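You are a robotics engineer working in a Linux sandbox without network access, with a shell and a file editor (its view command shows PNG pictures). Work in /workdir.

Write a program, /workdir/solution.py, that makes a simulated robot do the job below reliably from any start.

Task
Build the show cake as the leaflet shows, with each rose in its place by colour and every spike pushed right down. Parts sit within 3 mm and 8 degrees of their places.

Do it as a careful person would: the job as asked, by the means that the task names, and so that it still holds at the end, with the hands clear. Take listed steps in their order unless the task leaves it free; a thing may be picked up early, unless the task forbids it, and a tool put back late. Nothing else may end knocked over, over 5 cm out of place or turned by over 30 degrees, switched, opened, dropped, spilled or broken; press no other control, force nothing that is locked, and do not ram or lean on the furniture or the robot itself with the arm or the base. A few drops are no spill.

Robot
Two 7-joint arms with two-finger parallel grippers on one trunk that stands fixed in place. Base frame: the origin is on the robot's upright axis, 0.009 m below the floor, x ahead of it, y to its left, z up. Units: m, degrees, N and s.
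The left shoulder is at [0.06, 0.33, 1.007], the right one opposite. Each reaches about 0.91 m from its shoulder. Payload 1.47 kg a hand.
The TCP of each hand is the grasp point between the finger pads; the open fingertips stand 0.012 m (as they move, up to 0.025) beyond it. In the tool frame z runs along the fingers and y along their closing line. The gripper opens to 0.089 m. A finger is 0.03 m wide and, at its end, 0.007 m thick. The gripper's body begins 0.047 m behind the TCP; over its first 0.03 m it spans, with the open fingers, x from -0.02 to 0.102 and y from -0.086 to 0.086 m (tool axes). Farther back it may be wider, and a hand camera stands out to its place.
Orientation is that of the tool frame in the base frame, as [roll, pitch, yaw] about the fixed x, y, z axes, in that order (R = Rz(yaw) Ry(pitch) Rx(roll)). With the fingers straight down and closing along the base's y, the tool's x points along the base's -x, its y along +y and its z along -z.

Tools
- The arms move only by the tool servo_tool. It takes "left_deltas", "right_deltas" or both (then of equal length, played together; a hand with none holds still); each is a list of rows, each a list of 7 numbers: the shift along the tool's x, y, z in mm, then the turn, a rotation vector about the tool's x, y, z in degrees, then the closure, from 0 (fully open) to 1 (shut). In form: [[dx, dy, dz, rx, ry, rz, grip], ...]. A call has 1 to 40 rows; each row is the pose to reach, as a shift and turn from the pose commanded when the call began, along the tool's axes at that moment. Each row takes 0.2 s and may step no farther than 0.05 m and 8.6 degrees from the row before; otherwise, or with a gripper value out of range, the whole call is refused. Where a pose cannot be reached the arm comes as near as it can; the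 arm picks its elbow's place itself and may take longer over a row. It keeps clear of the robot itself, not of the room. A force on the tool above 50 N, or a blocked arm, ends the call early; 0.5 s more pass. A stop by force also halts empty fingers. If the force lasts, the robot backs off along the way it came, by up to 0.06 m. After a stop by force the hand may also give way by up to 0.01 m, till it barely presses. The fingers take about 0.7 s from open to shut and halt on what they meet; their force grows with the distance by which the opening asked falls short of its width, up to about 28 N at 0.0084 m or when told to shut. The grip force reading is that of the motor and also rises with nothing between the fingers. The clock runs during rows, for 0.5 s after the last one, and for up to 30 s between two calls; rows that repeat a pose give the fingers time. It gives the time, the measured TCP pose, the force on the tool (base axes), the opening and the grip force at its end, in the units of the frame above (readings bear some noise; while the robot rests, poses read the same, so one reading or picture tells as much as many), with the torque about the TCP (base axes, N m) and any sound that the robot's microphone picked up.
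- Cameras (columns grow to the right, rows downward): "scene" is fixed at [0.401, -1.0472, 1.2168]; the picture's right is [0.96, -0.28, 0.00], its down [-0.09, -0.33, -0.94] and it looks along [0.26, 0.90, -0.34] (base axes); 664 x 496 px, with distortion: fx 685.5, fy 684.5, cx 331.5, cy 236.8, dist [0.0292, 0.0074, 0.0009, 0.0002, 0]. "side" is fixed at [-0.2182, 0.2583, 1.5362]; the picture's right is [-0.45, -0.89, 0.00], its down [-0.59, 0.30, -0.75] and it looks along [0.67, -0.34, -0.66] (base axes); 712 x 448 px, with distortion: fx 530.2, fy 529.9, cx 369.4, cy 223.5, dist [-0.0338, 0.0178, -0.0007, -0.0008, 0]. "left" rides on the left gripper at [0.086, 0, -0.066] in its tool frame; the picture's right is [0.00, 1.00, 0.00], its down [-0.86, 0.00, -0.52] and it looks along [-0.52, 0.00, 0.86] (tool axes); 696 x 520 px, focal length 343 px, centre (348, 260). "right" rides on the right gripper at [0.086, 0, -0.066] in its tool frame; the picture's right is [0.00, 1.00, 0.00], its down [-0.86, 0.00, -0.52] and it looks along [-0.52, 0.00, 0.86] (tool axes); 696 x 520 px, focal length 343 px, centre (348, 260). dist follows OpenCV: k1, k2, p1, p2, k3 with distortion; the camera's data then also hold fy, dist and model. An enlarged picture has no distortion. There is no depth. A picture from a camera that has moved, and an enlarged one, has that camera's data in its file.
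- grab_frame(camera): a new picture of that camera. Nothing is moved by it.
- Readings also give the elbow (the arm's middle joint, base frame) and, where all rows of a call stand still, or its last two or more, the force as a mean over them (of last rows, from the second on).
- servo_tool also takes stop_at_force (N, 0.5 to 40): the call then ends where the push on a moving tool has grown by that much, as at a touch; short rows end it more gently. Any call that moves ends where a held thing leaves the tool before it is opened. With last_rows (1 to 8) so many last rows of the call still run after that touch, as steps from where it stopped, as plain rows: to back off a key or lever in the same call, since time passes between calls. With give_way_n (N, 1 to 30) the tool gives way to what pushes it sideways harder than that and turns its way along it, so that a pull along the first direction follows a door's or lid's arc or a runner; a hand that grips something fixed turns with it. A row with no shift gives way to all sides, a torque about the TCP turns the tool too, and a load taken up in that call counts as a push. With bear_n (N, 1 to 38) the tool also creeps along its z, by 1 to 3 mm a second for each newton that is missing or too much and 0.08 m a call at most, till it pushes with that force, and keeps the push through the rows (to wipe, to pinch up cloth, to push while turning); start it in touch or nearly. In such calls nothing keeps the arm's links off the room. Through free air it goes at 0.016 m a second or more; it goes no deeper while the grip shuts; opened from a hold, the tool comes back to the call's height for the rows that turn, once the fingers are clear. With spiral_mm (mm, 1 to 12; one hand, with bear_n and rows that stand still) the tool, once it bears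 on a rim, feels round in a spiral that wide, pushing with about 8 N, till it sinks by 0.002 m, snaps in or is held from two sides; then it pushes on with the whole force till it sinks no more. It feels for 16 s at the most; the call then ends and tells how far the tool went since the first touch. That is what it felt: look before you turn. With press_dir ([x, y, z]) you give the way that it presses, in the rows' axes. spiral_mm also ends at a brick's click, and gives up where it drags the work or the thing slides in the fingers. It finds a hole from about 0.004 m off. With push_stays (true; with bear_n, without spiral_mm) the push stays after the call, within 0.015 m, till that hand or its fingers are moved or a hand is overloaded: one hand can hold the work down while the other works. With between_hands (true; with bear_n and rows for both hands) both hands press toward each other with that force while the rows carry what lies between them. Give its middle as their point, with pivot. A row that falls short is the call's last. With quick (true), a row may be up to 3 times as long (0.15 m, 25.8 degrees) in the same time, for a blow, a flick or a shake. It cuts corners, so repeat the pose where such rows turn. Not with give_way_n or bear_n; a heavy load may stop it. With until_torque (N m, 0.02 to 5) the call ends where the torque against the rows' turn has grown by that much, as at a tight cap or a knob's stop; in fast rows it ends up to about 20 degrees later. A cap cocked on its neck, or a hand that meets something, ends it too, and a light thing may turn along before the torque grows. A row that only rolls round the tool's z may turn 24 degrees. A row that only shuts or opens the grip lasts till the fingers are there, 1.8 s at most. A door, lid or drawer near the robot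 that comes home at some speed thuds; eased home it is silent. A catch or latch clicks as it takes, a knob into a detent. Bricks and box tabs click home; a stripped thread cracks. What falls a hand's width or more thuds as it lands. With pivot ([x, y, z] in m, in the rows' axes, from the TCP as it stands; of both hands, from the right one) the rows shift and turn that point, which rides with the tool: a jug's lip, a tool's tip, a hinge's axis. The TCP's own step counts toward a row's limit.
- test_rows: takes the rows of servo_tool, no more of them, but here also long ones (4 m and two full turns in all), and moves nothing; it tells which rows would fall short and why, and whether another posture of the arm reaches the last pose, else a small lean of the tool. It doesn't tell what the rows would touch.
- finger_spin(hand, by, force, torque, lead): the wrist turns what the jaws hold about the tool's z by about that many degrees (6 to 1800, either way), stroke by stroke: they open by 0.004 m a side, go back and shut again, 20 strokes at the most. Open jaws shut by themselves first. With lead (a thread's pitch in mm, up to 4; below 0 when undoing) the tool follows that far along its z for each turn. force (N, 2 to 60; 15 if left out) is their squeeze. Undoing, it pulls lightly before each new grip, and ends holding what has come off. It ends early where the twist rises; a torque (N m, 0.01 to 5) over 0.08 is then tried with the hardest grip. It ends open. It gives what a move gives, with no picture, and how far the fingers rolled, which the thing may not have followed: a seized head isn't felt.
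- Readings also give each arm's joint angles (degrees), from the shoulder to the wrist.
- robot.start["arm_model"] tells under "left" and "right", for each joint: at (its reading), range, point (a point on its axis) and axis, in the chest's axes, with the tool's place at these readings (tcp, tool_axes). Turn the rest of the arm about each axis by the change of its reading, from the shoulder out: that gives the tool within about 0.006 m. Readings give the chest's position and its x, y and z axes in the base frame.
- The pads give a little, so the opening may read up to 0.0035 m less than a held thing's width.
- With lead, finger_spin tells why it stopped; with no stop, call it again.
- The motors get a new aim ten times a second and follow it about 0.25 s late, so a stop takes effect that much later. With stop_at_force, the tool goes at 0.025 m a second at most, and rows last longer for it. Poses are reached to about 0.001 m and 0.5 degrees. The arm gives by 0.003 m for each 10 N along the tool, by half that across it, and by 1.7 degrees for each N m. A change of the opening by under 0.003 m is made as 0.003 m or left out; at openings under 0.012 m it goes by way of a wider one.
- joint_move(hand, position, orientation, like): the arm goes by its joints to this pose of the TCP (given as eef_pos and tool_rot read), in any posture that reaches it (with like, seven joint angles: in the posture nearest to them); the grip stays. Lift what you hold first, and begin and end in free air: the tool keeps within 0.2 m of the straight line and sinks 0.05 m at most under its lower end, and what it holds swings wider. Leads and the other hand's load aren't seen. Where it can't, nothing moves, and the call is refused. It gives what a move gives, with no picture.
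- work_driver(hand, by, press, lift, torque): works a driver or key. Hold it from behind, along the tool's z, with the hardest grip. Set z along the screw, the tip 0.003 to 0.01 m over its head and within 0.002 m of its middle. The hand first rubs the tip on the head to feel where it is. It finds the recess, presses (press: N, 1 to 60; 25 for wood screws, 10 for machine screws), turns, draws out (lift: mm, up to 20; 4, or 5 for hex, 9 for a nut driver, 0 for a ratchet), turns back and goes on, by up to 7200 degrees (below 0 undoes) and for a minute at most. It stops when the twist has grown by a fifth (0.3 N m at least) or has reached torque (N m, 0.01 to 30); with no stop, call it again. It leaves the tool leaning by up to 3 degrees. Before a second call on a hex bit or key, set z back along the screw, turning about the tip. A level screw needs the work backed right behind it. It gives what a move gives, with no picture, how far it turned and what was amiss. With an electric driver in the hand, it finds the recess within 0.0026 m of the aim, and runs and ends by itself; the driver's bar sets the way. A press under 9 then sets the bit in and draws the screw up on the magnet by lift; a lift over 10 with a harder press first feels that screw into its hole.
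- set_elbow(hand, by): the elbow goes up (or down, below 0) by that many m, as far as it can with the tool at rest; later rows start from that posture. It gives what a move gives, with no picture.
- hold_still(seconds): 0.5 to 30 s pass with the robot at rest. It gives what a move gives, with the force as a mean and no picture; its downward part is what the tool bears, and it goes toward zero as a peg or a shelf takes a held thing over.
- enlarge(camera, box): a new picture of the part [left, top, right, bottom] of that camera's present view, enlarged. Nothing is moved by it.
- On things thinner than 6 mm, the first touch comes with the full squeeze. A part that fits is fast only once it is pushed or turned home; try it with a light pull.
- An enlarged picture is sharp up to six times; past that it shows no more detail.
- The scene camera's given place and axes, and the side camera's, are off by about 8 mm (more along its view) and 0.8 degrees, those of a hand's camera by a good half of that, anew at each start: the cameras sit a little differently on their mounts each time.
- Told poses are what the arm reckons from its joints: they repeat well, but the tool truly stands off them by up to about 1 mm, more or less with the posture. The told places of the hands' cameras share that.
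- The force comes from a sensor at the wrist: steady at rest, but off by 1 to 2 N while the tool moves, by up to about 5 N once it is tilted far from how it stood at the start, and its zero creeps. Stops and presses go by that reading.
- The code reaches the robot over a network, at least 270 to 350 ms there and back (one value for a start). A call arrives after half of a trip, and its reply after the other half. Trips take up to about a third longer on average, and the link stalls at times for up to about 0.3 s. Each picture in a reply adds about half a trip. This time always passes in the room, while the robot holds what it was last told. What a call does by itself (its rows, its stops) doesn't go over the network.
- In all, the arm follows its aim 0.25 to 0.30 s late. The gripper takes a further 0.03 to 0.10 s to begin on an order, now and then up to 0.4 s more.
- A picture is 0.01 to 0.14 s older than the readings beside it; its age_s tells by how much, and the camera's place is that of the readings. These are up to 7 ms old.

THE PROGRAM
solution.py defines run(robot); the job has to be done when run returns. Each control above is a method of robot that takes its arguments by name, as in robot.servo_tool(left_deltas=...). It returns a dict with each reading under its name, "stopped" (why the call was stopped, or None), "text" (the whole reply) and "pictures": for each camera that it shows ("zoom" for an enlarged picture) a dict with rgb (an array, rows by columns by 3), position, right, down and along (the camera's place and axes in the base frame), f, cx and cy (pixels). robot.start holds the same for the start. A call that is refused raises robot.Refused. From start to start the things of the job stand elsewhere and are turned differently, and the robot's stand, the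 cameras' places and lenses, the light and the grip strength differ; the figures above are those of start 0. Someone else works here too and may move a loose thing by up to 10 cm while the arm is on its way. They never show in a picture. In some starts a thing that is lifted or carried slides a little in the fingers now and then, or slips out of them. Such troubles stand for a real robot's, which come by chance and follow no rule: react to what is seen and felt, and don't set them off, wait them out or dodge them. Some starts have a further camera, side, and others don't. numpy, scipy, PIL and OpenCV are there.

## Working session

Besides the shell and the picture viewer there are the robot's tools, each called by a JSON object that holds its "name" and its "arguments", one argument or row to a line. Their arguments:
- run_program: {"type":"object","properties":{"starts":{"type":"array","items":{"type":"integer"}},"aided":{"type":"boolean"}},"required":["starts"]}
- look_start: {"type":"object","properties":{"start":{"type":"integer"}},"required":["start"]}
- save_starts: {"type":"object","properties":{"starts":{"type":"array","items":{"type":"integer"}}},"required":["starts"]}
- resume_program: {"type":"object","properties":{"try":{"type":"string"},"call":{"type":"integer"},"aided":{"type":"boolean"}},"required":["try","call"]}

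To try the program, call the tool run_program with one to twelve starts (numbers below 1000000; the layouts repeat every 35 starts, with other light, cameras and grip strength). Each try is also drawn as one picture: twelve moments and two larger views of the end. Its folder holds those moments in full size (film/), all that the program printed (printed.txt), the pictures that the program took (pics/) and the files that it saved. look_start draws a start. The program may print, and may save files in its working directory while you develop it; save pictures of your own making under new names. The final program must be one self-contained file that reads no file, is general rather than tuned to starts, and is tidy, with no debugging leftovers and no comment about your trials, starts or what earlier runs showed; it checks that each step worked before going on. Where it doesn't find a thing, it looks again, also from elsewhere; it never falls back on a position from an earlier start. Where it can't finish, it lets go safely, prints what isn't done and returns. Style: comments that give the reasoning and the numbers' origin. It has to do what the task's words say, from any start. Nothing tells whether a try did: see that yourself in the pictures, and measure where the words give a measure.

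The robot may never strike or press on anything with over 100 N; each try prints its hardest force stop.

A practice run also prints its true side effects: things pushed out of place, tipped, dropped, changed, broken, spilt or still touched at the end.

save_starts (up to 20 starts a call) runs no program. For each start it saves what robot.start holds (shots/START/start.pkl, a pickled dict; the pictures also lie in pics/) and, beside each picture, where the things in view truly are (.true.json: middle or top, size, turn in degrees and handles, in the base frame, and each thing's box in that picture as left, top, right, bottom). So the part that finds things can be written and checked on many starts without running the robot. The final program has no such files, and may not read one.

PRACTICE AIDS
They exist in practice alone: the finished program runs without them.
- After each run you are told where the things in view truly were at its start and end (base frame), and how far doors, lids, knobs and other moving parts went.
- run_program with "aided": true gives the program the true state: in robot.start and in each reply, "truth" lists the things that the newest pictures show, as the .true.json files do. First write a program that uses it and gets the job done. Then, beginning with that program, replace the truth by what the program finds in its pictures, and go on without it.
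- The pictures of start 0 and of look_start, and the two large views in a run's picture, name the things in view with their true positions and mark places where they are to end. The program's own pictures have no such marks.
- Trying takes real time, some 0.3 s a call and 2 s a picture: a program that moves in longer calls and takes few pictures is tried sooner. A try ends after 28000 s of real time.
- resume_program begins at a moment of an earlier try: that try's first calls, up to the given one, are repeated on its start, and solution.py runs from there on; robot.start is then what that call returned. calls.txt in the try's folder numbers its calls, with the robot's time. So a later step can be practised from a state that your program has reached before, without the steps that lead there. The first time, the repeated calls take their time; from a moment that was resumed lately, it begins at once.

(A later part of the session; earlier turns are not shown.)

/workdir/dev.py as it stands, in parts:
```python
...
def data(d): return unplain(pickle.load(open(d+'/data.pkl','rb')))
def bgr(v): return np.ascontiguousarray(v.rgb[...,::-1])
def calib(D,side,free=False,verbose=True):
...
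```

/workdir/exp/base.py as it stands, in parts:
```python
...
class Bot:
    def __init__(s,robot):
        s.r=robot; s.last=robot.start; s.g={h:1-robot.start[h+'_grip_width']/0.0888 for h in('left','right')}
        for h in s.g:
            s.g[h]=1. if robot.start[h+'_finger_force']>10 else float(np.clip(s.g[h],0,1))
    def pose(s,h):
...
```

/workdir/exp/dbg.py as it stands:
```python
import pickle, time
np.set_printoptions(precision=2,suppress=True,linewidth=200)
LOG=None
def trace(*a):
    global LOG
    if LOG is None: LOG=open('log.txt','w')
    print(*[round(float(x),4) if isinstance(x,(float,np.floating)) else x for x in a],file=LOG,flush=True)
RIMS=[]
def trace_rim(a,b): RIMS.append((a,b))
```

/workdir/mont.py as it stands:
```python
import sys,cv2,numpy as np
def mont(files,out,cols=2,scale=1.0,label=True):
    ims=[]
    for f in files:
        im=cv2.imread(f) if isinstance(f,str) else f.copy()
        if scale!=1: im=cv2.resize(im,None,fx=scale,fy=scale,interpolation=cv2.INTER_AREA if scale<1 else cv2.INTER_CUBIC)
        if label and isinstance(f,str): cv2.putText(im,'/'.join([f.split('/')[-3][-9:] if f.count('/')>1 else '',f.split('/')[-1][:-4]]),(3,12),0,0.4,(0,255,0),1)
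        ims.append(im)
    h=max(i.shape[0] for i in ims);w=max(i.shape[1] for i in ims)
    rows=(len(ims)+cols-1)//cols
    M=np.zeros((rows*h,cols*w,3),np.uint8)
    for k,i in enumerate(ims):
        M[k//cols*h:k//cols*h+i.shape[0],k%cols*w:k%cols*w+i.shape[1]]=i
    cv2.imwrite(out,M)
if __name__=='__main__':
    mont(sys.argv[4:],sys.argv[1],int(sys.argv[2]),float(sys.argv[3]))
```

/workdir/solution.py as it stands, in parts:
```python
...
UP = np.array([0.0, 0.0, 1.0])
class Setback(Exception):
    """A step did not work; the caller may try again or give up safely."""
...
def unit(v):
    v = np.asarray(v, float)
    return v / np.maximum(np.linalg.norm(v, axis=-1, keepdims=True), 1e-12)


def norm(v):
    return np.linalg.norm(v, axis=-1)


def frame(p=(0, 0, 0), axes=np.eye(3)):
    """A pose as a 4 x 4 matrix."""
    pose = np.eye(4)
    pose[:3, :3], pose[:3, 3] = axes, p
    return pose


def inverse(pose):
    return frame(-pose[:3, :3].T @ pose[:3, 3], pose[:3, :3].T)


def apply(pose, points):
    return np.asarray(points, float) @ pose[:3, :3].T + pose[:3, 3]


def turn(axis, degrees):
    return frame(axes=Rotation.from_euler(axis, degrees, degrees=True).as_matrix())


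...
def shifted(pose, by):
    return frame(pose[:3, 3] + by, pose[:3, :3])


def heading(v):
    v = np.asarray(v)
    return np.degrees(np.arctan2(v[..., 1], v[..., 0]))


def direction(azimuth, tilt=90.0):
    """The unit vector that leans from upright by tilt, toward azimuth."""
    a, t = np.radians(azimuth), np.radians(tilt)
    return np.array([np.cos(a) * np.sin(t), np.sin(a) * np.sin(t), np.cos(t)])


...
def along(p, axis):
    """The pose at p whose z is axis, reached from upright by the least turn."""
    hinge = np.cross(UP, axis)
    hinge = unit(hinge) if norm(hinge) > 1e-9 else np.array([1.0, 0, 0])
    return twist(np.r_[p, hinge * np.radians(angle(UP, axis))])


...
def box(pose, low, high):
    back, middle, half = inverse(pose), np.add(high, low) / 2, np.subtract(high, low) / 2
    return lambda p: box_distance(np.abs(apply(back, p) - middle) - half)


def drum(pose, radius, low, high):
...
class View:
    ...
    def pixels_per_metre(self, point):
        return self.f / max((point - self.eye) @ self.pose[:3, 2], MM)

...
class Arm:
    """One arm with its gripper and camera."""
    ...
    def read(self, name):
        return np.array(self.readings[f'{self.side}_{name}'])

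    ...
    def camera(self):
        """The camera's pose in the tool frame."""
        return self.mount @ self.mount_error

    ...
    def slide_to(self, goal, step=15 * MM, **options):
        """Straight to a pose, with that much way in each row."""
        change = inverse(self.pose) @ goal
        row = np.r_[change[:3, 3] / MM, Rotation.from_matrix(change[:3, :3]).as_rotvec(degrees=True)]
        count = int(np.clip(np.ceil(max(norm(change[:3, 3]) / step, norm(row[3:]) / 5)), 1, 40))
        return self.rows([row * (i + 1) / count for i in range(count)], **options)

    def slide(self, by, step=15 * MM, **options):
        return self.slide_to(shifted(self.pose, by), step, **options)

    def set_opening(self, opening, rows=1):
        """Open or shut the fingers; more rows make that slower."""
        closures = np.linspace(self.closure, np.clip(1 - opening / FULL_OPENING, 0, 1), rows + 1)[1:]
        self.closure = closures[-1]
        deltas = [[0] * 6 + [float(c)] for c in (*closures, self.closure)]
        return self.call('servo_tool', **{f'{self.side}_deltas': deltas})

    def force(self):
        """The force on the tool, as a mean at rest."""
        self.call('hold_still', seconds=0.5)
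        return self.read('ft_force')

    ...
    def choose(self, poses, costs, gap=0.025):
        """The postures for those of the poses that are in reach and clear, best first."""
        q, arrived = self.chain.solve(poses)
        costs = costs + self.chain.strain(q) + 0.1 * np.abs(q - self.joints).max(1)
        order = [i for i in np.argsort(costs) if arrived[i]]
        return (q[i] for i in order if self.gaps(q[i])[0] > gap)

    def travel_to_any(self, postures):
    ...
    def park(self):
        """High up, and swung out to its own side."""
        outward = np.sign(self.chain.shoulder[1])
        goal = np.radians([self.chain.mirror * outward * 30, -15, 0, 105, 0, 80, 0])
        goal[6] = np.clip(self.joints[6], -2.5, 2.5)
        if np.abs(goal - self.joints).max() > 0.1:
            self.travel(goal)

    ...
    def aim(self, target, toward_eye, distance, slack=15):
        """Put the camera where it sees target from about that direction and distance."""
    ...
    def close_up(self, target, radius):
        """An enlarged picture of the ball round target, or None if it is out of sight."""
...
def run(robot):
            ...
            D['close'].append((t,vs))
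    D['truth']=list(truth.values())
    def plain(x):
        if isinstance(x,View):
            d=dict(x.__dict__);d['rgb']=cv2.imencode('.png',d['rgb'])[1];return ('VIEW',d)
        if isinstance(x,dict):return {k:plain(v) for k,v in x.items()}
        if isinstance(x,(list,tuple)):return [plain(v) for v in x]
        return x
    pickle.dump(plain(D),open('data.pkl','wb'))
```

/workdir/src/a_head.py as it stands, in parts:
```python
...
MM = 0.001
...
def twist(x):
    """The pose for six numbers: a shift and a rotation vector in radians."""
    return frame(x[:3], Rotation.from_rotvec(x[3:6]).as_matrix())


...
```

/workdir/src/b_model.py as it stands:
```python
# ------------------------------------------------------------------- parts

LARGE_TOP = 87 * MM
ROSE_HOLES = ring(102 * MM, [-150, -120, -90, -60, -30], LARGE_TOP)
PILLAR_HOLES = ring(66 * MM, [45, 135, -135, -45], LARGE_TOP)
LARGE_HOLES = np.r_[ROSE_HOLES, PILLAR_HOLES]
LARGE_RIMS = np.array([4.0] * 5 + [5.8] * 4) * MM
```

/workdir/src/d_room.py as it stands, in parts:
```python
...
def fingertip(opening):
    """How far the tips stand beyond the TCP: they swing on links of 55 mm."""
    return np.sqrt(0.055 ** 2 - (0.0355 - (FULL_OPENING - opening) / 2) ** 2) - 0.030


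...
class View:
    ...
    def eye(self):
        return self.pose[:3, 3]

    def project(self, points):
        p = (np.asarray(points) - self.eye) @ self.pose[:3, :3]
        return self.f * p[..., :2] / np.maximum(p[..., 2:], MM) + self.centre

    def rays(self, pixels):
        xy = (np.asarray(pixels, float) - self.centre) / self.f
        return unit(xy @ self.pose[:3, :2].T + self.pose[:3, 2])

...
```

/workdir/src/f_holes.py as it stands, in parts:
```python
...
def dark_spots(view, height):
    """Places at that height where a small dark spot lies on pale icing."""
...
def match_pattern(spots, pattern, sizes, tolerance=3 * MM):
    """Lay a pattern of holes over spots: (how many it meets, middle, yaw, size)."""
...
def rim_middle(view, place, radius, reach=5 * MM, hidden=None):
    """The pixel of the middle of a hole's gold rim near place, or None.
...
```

View /workdir/v/a.png

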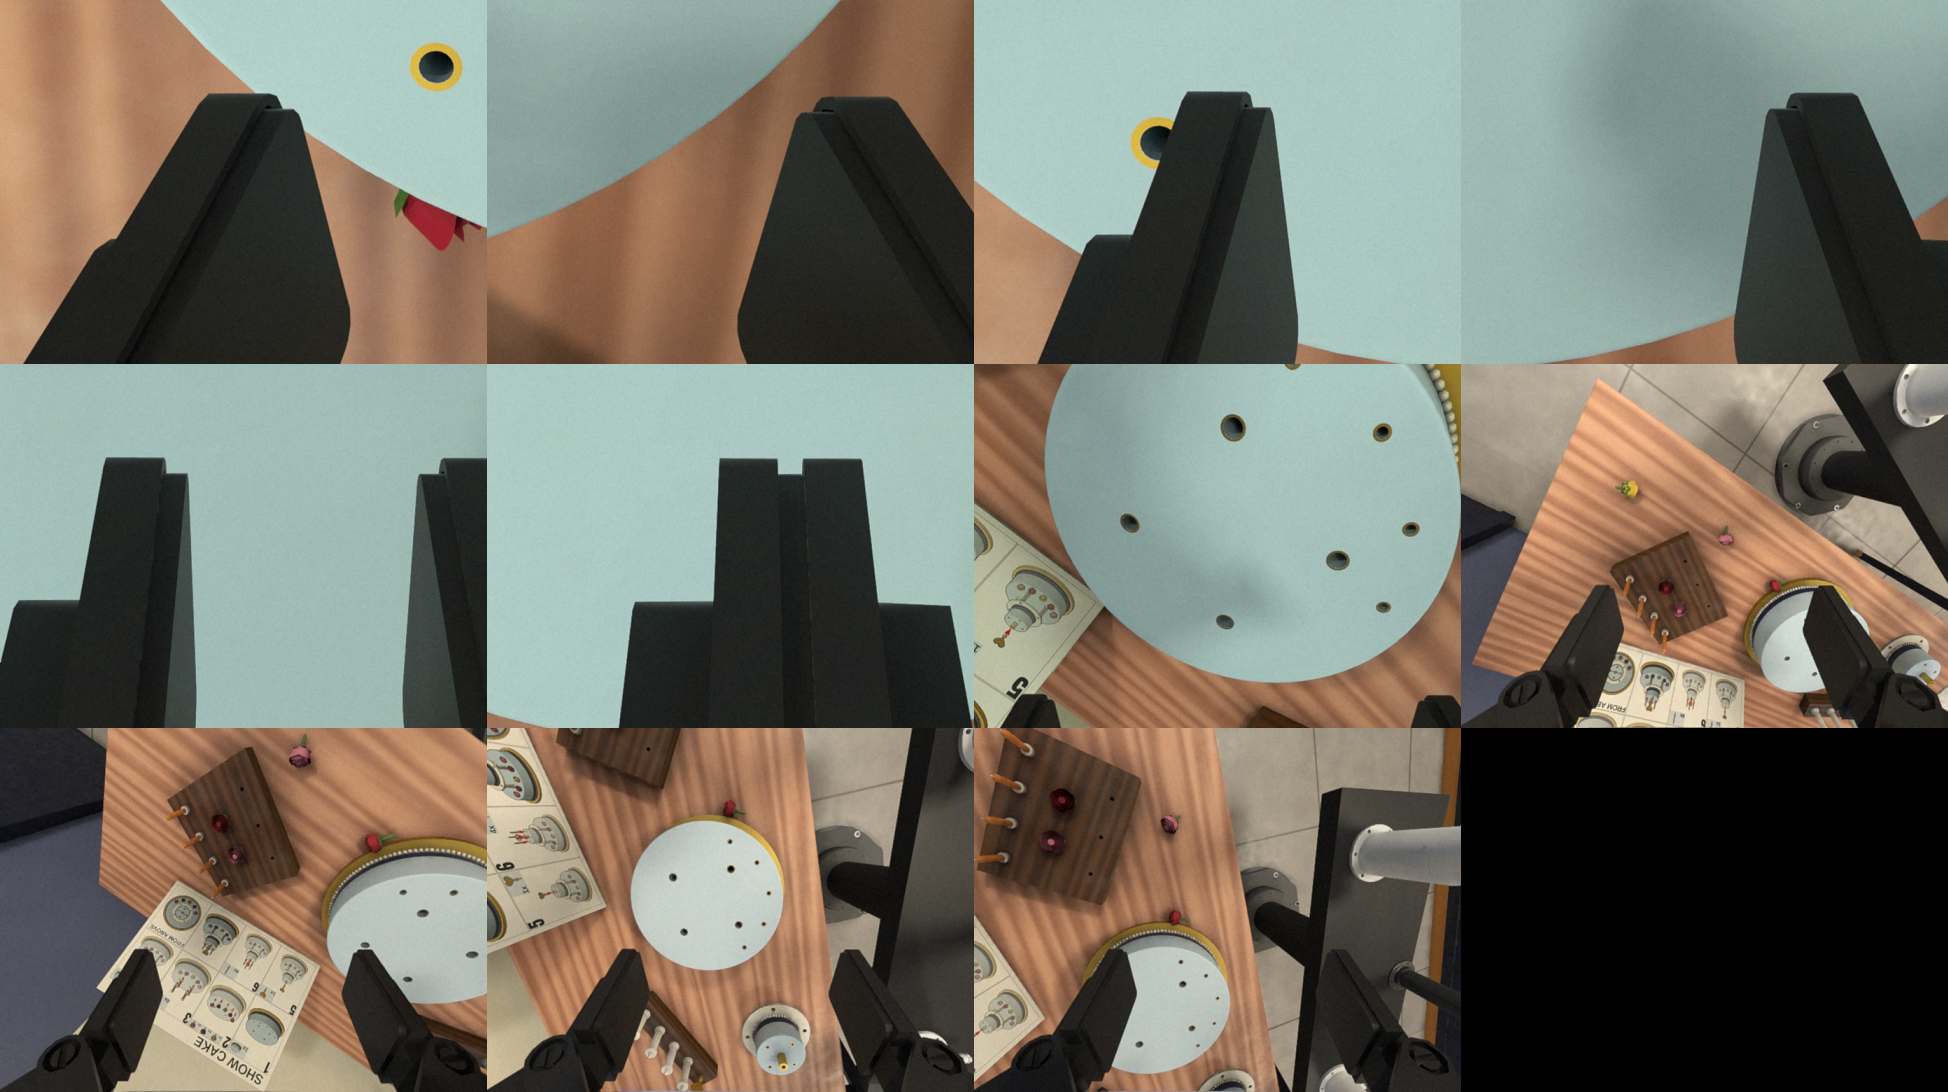

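```bash
cd /workdir; cat > t1.py <<'E'
from dev import *
def corners(v,side):
    # top edge row & inner pad edge / outer edge columns
    g=cv2.GaussianBlur(v.rgb.max(2),(0,0),.7).astype(float)
    m=g<0.5*np.percentile(g[:60],50)
    n,l,st,_=cv2.connectedComponentsWithStats(m.astype(np.uint8));k=1+np.argmax(st[1:,4]);m=l==k
    rows=np.nonzero(m.sum(1)>40)[0];r=rows[0]
    c=np.nonzero(m[r+3])[0]
    return np.array([[c[0]-.5,r-.5],[c[-1]+.5,r-.5]])
for d in sorted(glob.glob('runs/005*')):
    D=data(d)
    for s in('left','right'):
        D['cal'][s]=D['survey'][s]+D['cal'][s]
        x=calib(D,s,True)
        cam=D['mount'][s]@twist(x[:6])
        for v in D['fing'][s]:
            v.pose=cam
            uv=corners(v,0);r=v.rays(uv);P=v.eye+r*((.015-v.eye[0])/r[:,:1])
            print('   ',v.opening,round(fingertip(v.opening)/MM,2),(P[:,1:]/MM).ravel())
E
python3 t1.py
```

```text
miss 2.996112381668614
miss 2.9958415999665386
left 11 76 mount [ 2.53 -1.12 -4.92] [0.2  0.11 0.05] err [ 0.81 -0.56 -0.66] -0.11 dia/s 0.2847 s 1.0083 rose r 102.0 rms 0.124 0.41
    0.0888 12.09 [-51.5   11.58 -45.42  11.57]
    0.0888 12.09 [73.64 25.1  76.91 25.09]
    0.05 22.62 [-31.95  22.12 -26.31  22.11]
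    0.05 22.62 [27.04 22.13 47.1  22.1 ]
    0.02 24.99 [12.22 24.5  17.4  24.49]
    0.0 24.26 [-5.8  23.64  6.38 23.62]
miss 3.168873908155154
miss 3.999936298683875
right 12 85 mount [-3.15 -0.43  2.7 ] [-0.   -0.24 -0.57] err [ 0.6  -0.36 -0.36] -0.05 dia/s 0.2843 s 1.0096 rose r 101.97 rms 0.091 0.33
    0.0888 12.09 [-51.7   10.9  -45.51  11.  ]
    0.0888 12.09 [62.42 30.06 68.33 30.16]
    0.05 22.62 [-32.02  21.57 -26.49  21.66]
    0.05 22.62 [26.99 21.67 32.66 21.76]
    0.02 24.99 [-16.84  23.95 -11.69  24.04]
    0.0 24.26 [-5.76 23.11  6.39 23.32]
miss 2.9999986498498945
miss 2.9787591239618405
miss 4.999961430159344
miss 4.995738041672726
left 12 66 mount [ 1.96 -7.99 40.57] [-0.34 -0.07 -0.09] err [-0.11  0.13  0.71] 0.09 dia/s 0.3343 s 0.8825 rose r 101.98 rms 0.097 0.23
    0.0888 12.09 [-40.87  34.19 -35.95  34.21]
    0.0888 12.09 [54.08 51.27 61.79 51.29]
    0.0501 22.61 [-25.35  42.68 -20.94  42.7 ]
    0.0501 22.61 [21.37 42.74 25.73 42.75]
    0.0201 24.99 [ 9.65 44.62 13.75 44.63]
    0.0 24.26 [-4.66 43.85  5.04 43.87]
miss 2.9968774227023376
right 12 90 mount [-31.15 -32.13  42.68] [-6.81  5.67  5.87] err [-4.66 -1.9  11.31] -2.08 dia/s 0.3881 s 0.7602 rose r 108.34 rms 19.006 121.02
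    0.0888 12.09 [-70.2   65.64 -64.09  64.62]
    0.0888 12.09 [25.72 49.35 31.58 48.37]
    0.0501 22.61 [-48.61  71.31 -43.33  70.42]
    0.0501 22.61 [ 8.26 61.47 13.55 60.57]
    0.0201 24.99 [-33.46  70.72 -28.54  69.88]
    0.0 24.26 [-22.93  68.07 -11.17  66.07]
```

```bash
cd /workdir; cat > t1.py <<'E'
from dev import *
D=data('runs/005_start15')
ims=[]
for v in D['survey']['left']+D['cal']['left'][:1]:
    im=bgr(v)
    for p in v.project(dark_spots(v,.82)): cv2.circle(im,tuple(p.round().astype(int)),9,(0,255,0),1)
    ims.append(im)
for t,vs in D['close']:
    if 'rose' in t['name'] and t['tilt']: ims+=[bgr(v) for v in vs]; print(t)
mont(ims[:12],'v/a.png',4,.65)
E
python3 t1.py
```

```text
{'name': 'pink rose', 'centre': [0.505, -0.389, 0.735], 'size': [0.031, 0.031, 0.043], 'yaw': 158.0, 'tilt': 61, 'foot_top_z': [0.706, 0.764]}
{'name': 'red rose', 'centre': [0.501, -0.209, 0.739], 'size': [0.031, 0.031, 0.043], 'yaw': -104.0, 'tilt': 90, 'foot_top_z': [0.722, 0.757]}
{'name': 'yellow rose', 'centre': [0.571, -0.598, 0.745], 'size': [0.031, 0.031, 0.043], 'yaw': -144.0, 'tilt': 138, 'foot_top_z': [0.717, 0.773]}
```

View /workdir/v/a.png

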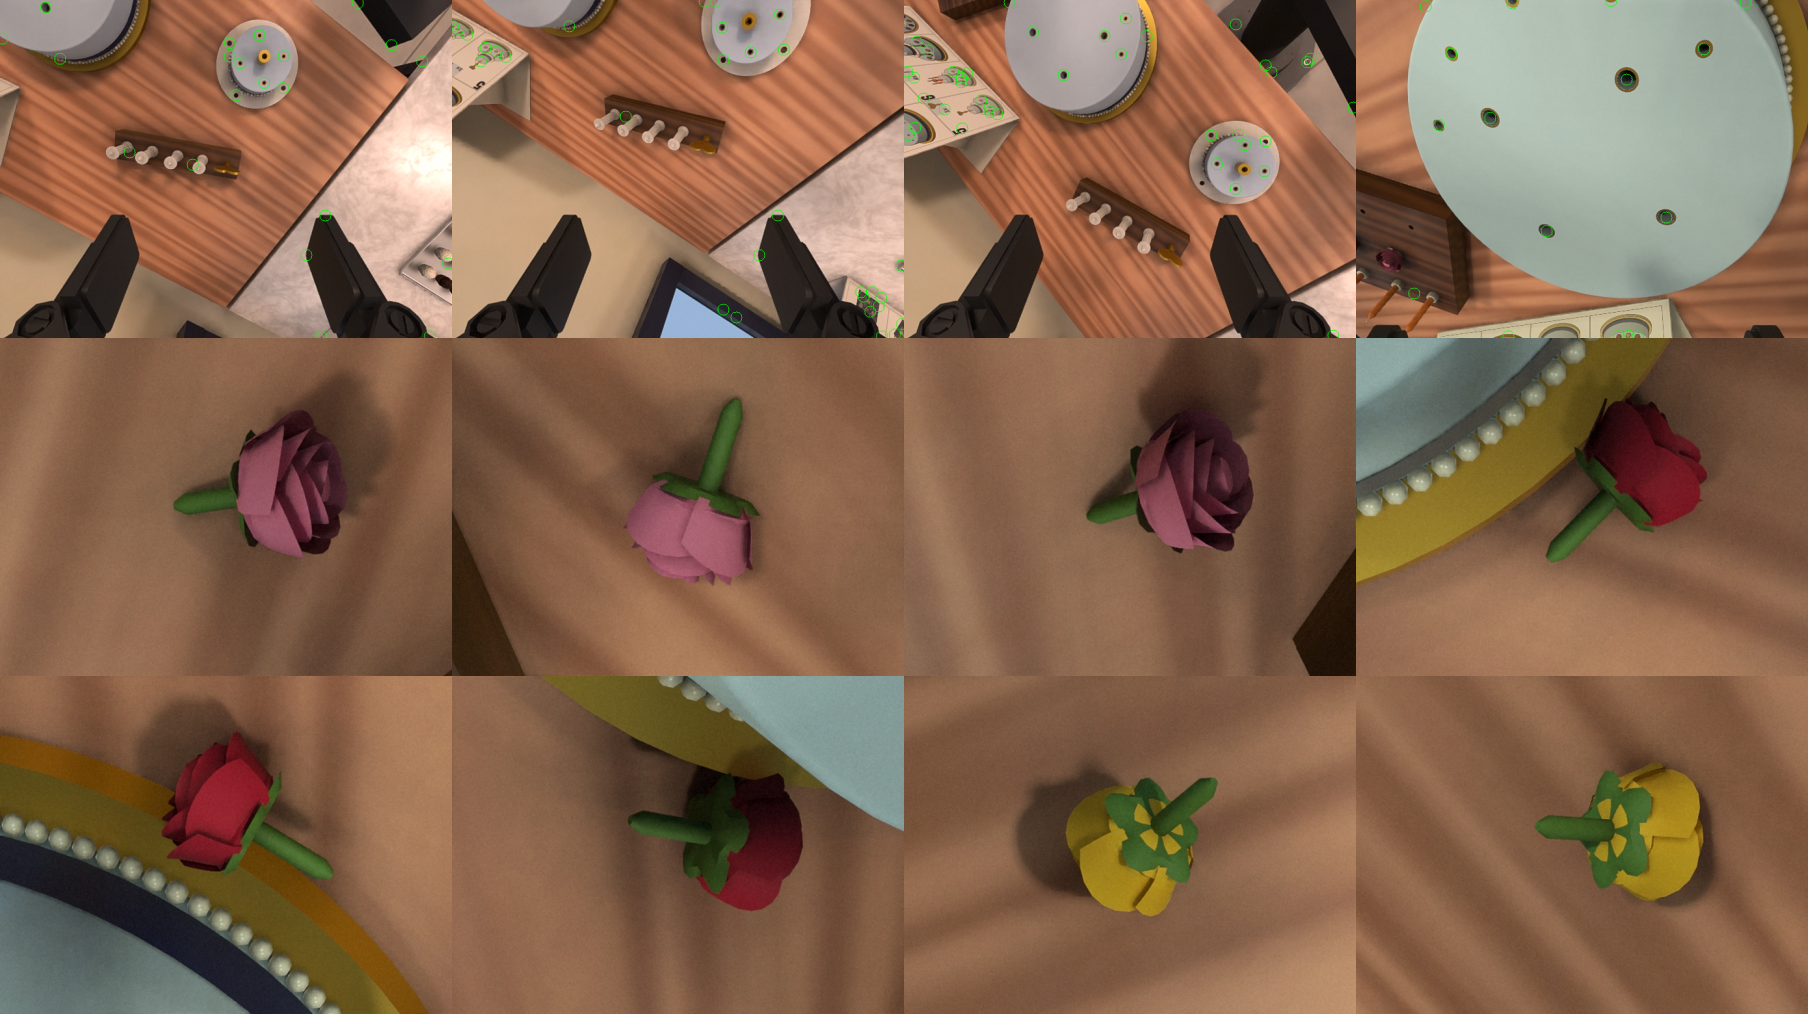

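```bash
cd /workdir; sed -i 's/np.array(\[4.0\] \* 5 + \[5.8\] \* 4)/np.array([4.1] * 5 + [6.6] * 4)/' src/b_model.py
cat >> src/f_holes.py <<'E'
def spot_large_tier(view, height, least):
    """The large tier's rough pose and size, if the picture shows that many of its holes."""
    spots = dark_spots(view, height)
    if len(spots) < least:
        return None
    count, middle, yaw, size = match_pattern(spots, LARGE_HOLES, (0.8, 1.2))
    if count < least - 0.5:
        return None
    return frame(middle - size * LARGE_TOP * UP) @ turn('z', yaw), size


def level(x):
    """The upright pose for x, y, z and a yaw."""
    return frame(x[:3]) @ turn('z', x[3])


def unlevel(pose):
    return np.r_[pose[:3, 3], heading(pose[:3, 0])]


def misses_mm(sightings, pose):
    """How far each (view, point of the model, pixel) is from agreeing with a pose."""
    misses = []
    for view, point, pixel in sightings:
        place = apply(pose, point)
        misses.append((view.project(place) - pixel) / view.pixels_per_metre(place) / MM)
    return np.ravel(misses)


def sight_large_tier(arm, pose, size):
    """Look at the large tier's holes from all round, to calibrate the hand's camera.

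    Rolls tell the camera's place across the tool, leans its place along it, and
    near against far views tell the tier's size. Gives the sightings and the pose.
    """
    stations = [(0, 25, -140, 0.42), (70, 30, -110, 0.26), (0, 8, -70, 0.2), (-60, 30, -40, 0.28),
                (0, 25, 0, 0.42), (0, 35, 0, 0.2), (70, 30, 50, 0.28), (0, 10, 90, 0.21),
                (-50, 28, 130, 0.3)]
    for _ in range(3):
        top = apply(pose, size * LARGE_TOP * UP)
        home = heading(arm.chain.shoulder - top)
        sightings, moved = [], False
        for azimuth, tilt, roll, distance in stations:
            poses, costs = [], []
            for nearer, extra in itertools.product(range(6), (0, -25, 25)):
                ray = unit(direction(home + azimuth, tilt) + 0.15 * nearer * direction(home))
                eye = along(top + ray * distance, ray) @ turn('z', home + 90 + roll + extra)
                poses.append(eye @ turn('x', 170) @ inverse(arm.camera))
                costs.append(0.7 * nearer + abs(extra) / 50)
            try:
                arm.travel_to_any(arm.choose(poses, np.array(costs)))
            except Setback:
                continue
            view = arm.close_up(top, 0.12)
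            found = view and spot_large_tier(view, top[2], 7)
            if not found:
                continue
            change = unlevel(inverse(pose) @ found[0])
            if sightings and (norm(change[:2]) > 0.022 or abs(change[3]) > 4):
                pose, moved = found[0], True  # more than the camera's error explains
                break
            pose = pose if sightings else found[0]
            for hole, rim in zip(LARGE_HOLES, LARGE_RIMS):
                pixel = rim_middle(view, apply(found[0], found[1] * hole), found[1] * rim)
                if pixel is not None:
                    sightings.append((view, hole, pixel))
        if not moved and len(sightings) >= 30:
            return sightings, pose
    raise Setback(f'the {arm.side} camera does not see the large tier well enough')


def adjust_cameras(arms, sightings, pose, size):
    """Fit both cameras' mounts, the tier's pose as each arm has it, and the parts' size."""
    def misses(x):
        out = []
        for arm, seen, own in zip(arms, sightings, x[1:].reshape(-1, 10)):
            arm.mount_error = twist(own[:6])
            for view, _, _ in seen:
                view.pose = view.told @ arm.mount_error
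            out.append(misses_mm([(v, x[0] * hole, pixel) for v, hole, pixel in seen], level(own[6:])))
            out.append(own[:3] / 0.02)  # a mild pull toward the told mount
        return np.concatenate(out)

    first = np.r_[size, np.tile(np.r_[np.zeros(6), unlevel(pose)], len(arms))]
    fit = least_squares(misses, least_squares(misses, first, x_scale='jac').x,
                        x_scale='jac', loss='soft_l1', f_scale=0.3)
    spread = np.percentile(np.abs(misses(fit.x)), 90)
    trace('calibration', fit.x[0], spread, *[np.r_[o[:3] / MM, np.degrees(o[3:6]), o[6:9] / MM, o[9]] for o in fit.x[1:].reshape(-1, 10)])
    return level(fit.x[-4:]), fit.x[0], spread


E
cat >> exp/dbg.py <<'E'
def plain(x):
    if isinstance(x,View):
        d={k:v for k,v in x.__dict__.items() if not k.startswith('_')};d['rgb']=cv2.imencode('.png',d['rgb'])[1];return ('VIEW',d)
    if isinstance(x,dict):return {k:plain(v) for k,v in x.items()}
    if isinstance(x,(list,tuple)):return [plain(v) for v in x]
    return x
E
cat > exp/e4.py <<'E'
def run(robot):
    readings=dict(robot.start)
    T=lambda n:[t for t in robot.start['truth'] if n in t['name']]
    lg=T('large')[0]; table=lg['foot_top_z'][0]
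    obst=[box(np.eye(4),(0.15,-1,0),(1.2,1,table+0.11)),box(np.eye(4),(0.62,-.8,0),(1.2,.1,table+0.27))]
    L,R=Arm(robot,'left',readings,lambda:obst),Arm(robot,'right',readings,lambda:obst)
    L.other,R.other=R,L
    pose=level([*lg['centre'][:2],table,lg['yaw']]);S=[]
    for a in (L,R):
        a.other.park(); S.append(sight_large_tier(a,pose,1)[0])
    pose,s,_=adjust_cameras((L,R),S,pose,1)
    D={'side':[],'s':s}
    def down(p,az): return frame(p)@turn('z',az)@turn('x',180)
    def go(a,P): a.travel_to_any(a.choose([P],np.zeros(1),-1))
    def pick(a,t,az,tipz,w,op,name):
        a.set_opening(op)
        P=down([*t['centre'][:2],tipz+fingertip(w)],az)
        go(a,shifted(P,.12*UP)); a.slide_to(shifted(P,.03*UP)); a.slide_to(P,5*MM)
        f0=a.force(); a.set_opening(0,3); trace(name,'grip',a.opening/MM,a.read('finger_force'),a.force()-f0)
        for d in(2,3,5,10):
            a.slide(d*MM*UP); trace('  lift',d,a.read('ft_force')-f0)
        a.slide(.16*UP); trace('  weight',a.force()-f0,a.opening/MM)
        return apply(inverse(P),[*t['centre'][:2],t['foot_top_z'][0]])
    def show(a,tip,h,name):
        for az in(0,90):
            go(a,down([.42,0.08*np.sign(a.chain.shoulder[1]),1.0],az))
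            c=apply(a.pose,tip)+h/2*UP
            if az==0: a.other.aim(c,direction(90*np.sign(a.other.chain.shoulder[1]),88),.25,5)
            D['side'].append((name,a.pose,[a.other.close_up(c,h*.6),a.other.close_up(apply(a.pose,tip)+.015*UP,.01),a.other.close_up(apply(a.pose,[0,0,-.06]),.12),a.close_up(apply(a.pose,tip)+.01*UP,.02)]))
        a.other.park()
    def probe(a,tip,hole,az,off,name,lim=6,fine=False):
        P=down(hole,az)@frame(-tip);P=P@frame(np.r_[off,0]*MM)
        a.slide_to(shifted(P,.012*UP));a.slide_to(shifted(P,.002*UP));f0=a.force()
        r=a.slide(-.04*UP,2*MM,stop_at_force=lim)
        trace(name,'off',off,'pos',(inverse(down(hole,az))@a.pose@frame(tip))[:3,3]/MM,a.read('ft_force')-f0,r['stopped'],r.get('sound'))
        if fine:
            for i in range(40):
                r=a.rows([[0,0,1.5,0,0,0]]);f=a.read('ft_force')-f0
                trace('    ',(inverse(down(hole,az))@a.pose@frame(tip))[:3,3]/MM,f,a.opening/MM,[l for l in r['text'].split('\n') if 'sound' in l or 'click' in l])
                if f[2]>32:break
    def put(a,tip,hole,az,name,op,offs=(),fine=True):
        P=down(hole,az)@frame(-tip)
        go(a,shifted(P,.05*UP))
        for o in offs: probe(a,tip,hole,az,o,name,4)
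        probe(a,tip,hole,az,[0,0],name,3 if fine else 30,fine)
        a.slide(3*MM*UP)
        a.set_opening(op);a.slide(.07*UP)
        r=robot.grab_frame(camera=a.side)
        trace('  truth',[(t['name'],t['centre'],t['tilt'],t['foot_top_z']) for t in r['truth'] if norm(np.array(t['centre'][:2])-hole[:2])<.01],hole/MM)
    try:
        L.park()
        t=[t for t in T('rose') if not t['tilt']][0]
        tip=pick(R,t,-100,t['foot_top_z'][1]-.018,.028,.045,'rose');show(R,tip,.042,'rose')
        put(R,tip,apply(pose,s*ROSE_HOLES[3]),-60,'rose',.04,[[3,0],[2,0],[0,2],[-2,0],[0,-1.5]])
        R.park()
        for i,t in enumerate(T('pillar')):
            tip=pick(L,t,t['yaw']+90,t['foot_top_z'][1]-.03,.022,.04,'pillar')
            if i==0:show(L,tip,.098,'pillar')
            put(L,tip,apply(pose,s*PILLAR_HOLES[i]),0,'pillar',.04,[[4,0],[3,0],[0,2],[-2,0]] if i==0 else [],i==0)
            obst.append(drum(frame(apply(pose,s*PILLAR_HOLES[i])),.012,0,.075))
        t=T('small')[0]
        tip=pick(L,t,t['yaw'],t['foot_top_z'][1]-.02,.018,.04,'small');show(L,tip,.1,'small')
        put(L,tip,apply(pose,s*np.array([0,0,LARGE_TOP+.072])),lg['yaw']+90,'small',.04)
        obst.append(drum(pose,.08,0,.245))
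        sm=[t for t in robot.grab_frame(camera='left')['truth'] if 'small' in t['name']][0]
        t=T('heart')[0]
        tip=pick(L,t,t['yaw'],t['foot_top_z'][1]-.025,.005,.03,'heart');show(L,tip,.08,'heart')
        put(L,tip,np.r_[pose[:2,3],sm['foot_top_z'][1]],lg['yaw'],'heart',.03,[[3,0],[2,0]])
        obst.append(drum(pose,.025,0,.3));L.park()
        t=T('candle')[0]
        tip=pick(R,t,t['yaw']+90,t['foot_top_z'][1]-.028,.008,.025,'candle');show(R,tip,.08,'candle')
        put(R,tip,np.r_[apply(pose,[0,-.035*s,0])[:2],sm['foot_top_z'][1]-.025],lg['yaw'],'candle',.02,[[2.5,0],[1.5,0]])
    except Exception as e:
        import traceback;trace(traceback.format_exc())
    pickle.dump(plain(D),open('data.pkl','wb'))
E
cat src/[a-f]_*.py exp/dbg.py exp/e4.py > solution.py
```

```text
(no output)
```

{"name": "run_program", "arguments": {
  "starts": [12],
  "aided": true
}}

```text
start 12: the program ran to its end; ended at 687 s after 446 calls; force stops 0; side effects: sc candle0 is still touched; picture: runs/006_start12/film.png
truly, at the start (base frame, m): large cake tier middle [0.443, -0.032, 0.771], turned -93.0 degrees; cake pillar middle [0.572, 0.315, 0.782], turned -101.0 degrees; cake pillar middle [0.562, 0.265, 0.782], turned -101.0 degrees; cake pillar middle [0.553, 0.215, 0.782], turned -101.0 degrees; cake pillar middle [0.543, 0.165, 0.782], turned -101.0 degrees; pink rose middle [0.34, -0.321, 0.76], turned -96.0 degrees; red rose middle [0.347, -0.26, 0.76], turned -26.0 degrees; yellow rose middle [0.334, -0.381, 0.76], turned 44.0 degrees; red rose middle [0.394, -0.357, 0.76], turned 114.0 degrees; pink rose middle [0.58, -0.323, 0.737], turned 13.0 degrees; small cake tier middle [0.4, 0.227, 0.773], turned -7.0 degrees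; cake candle middle [0.462, -0.257, 0.784], turned -96.0 degrees; cake candle middle [0.457, -0.307, 0.784], turned -96.0 degrees; cake candle middle [0.451, -0.358, 0.784], turned -96.0 degrees; cake candle middle [0.446, -0.409, 0.784], turned -96.0 degrees; heart topper middle [0.582, 0.365, 0.777], turned -101.0 degrees
truly, at the end (base frame, m): large cake tier middle [0.448, -0.031, 0.771], turned -94.0 degrees; cake pillar middle [0.492, -0.082, 0.837], turned -75.0 degrees; cake pillar middle [0.72, 0.028, 0.738], turned -47.0 degrees; cake pillar middle [0.456, 0.033, 0.826], turned 89.0 degrees; cake pillar middle [0.397, -0.076, 0.837], turned -65.0 degrees; pink rose middle [0.355, -0.077, 0.815], turned -46.0 degrees; red rose middle [0.347, -0.26, 0.76], turned -26.0 degrees; yellow rose middle [0.334, -0.381, 0.76], turned 44.0 degrees; red rose middle [0.394, -0.357, 0.76], turned 114.0 degrees; pink rose middle [0.58, -0.323, 0.737], turned 13.0 degrees; small cake tier middle [0.389, 0.261, 0.773], turned -8.0 degrees; cake candle middle [0.42, -0.08, 0.963], turned 0.0 degrees; cake candle middle [0.456, -0.307, 0.784], turned -96.0 degrees; cake candle middle [0.451, -0.358, 0.784], turned -96.0 degrees; cake candle middle [0.446, -0.409, 0.784], turned -96.0 degrees; heart topper middle [0.437, -0.041, 0.821], turned -33.0 degrees
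```

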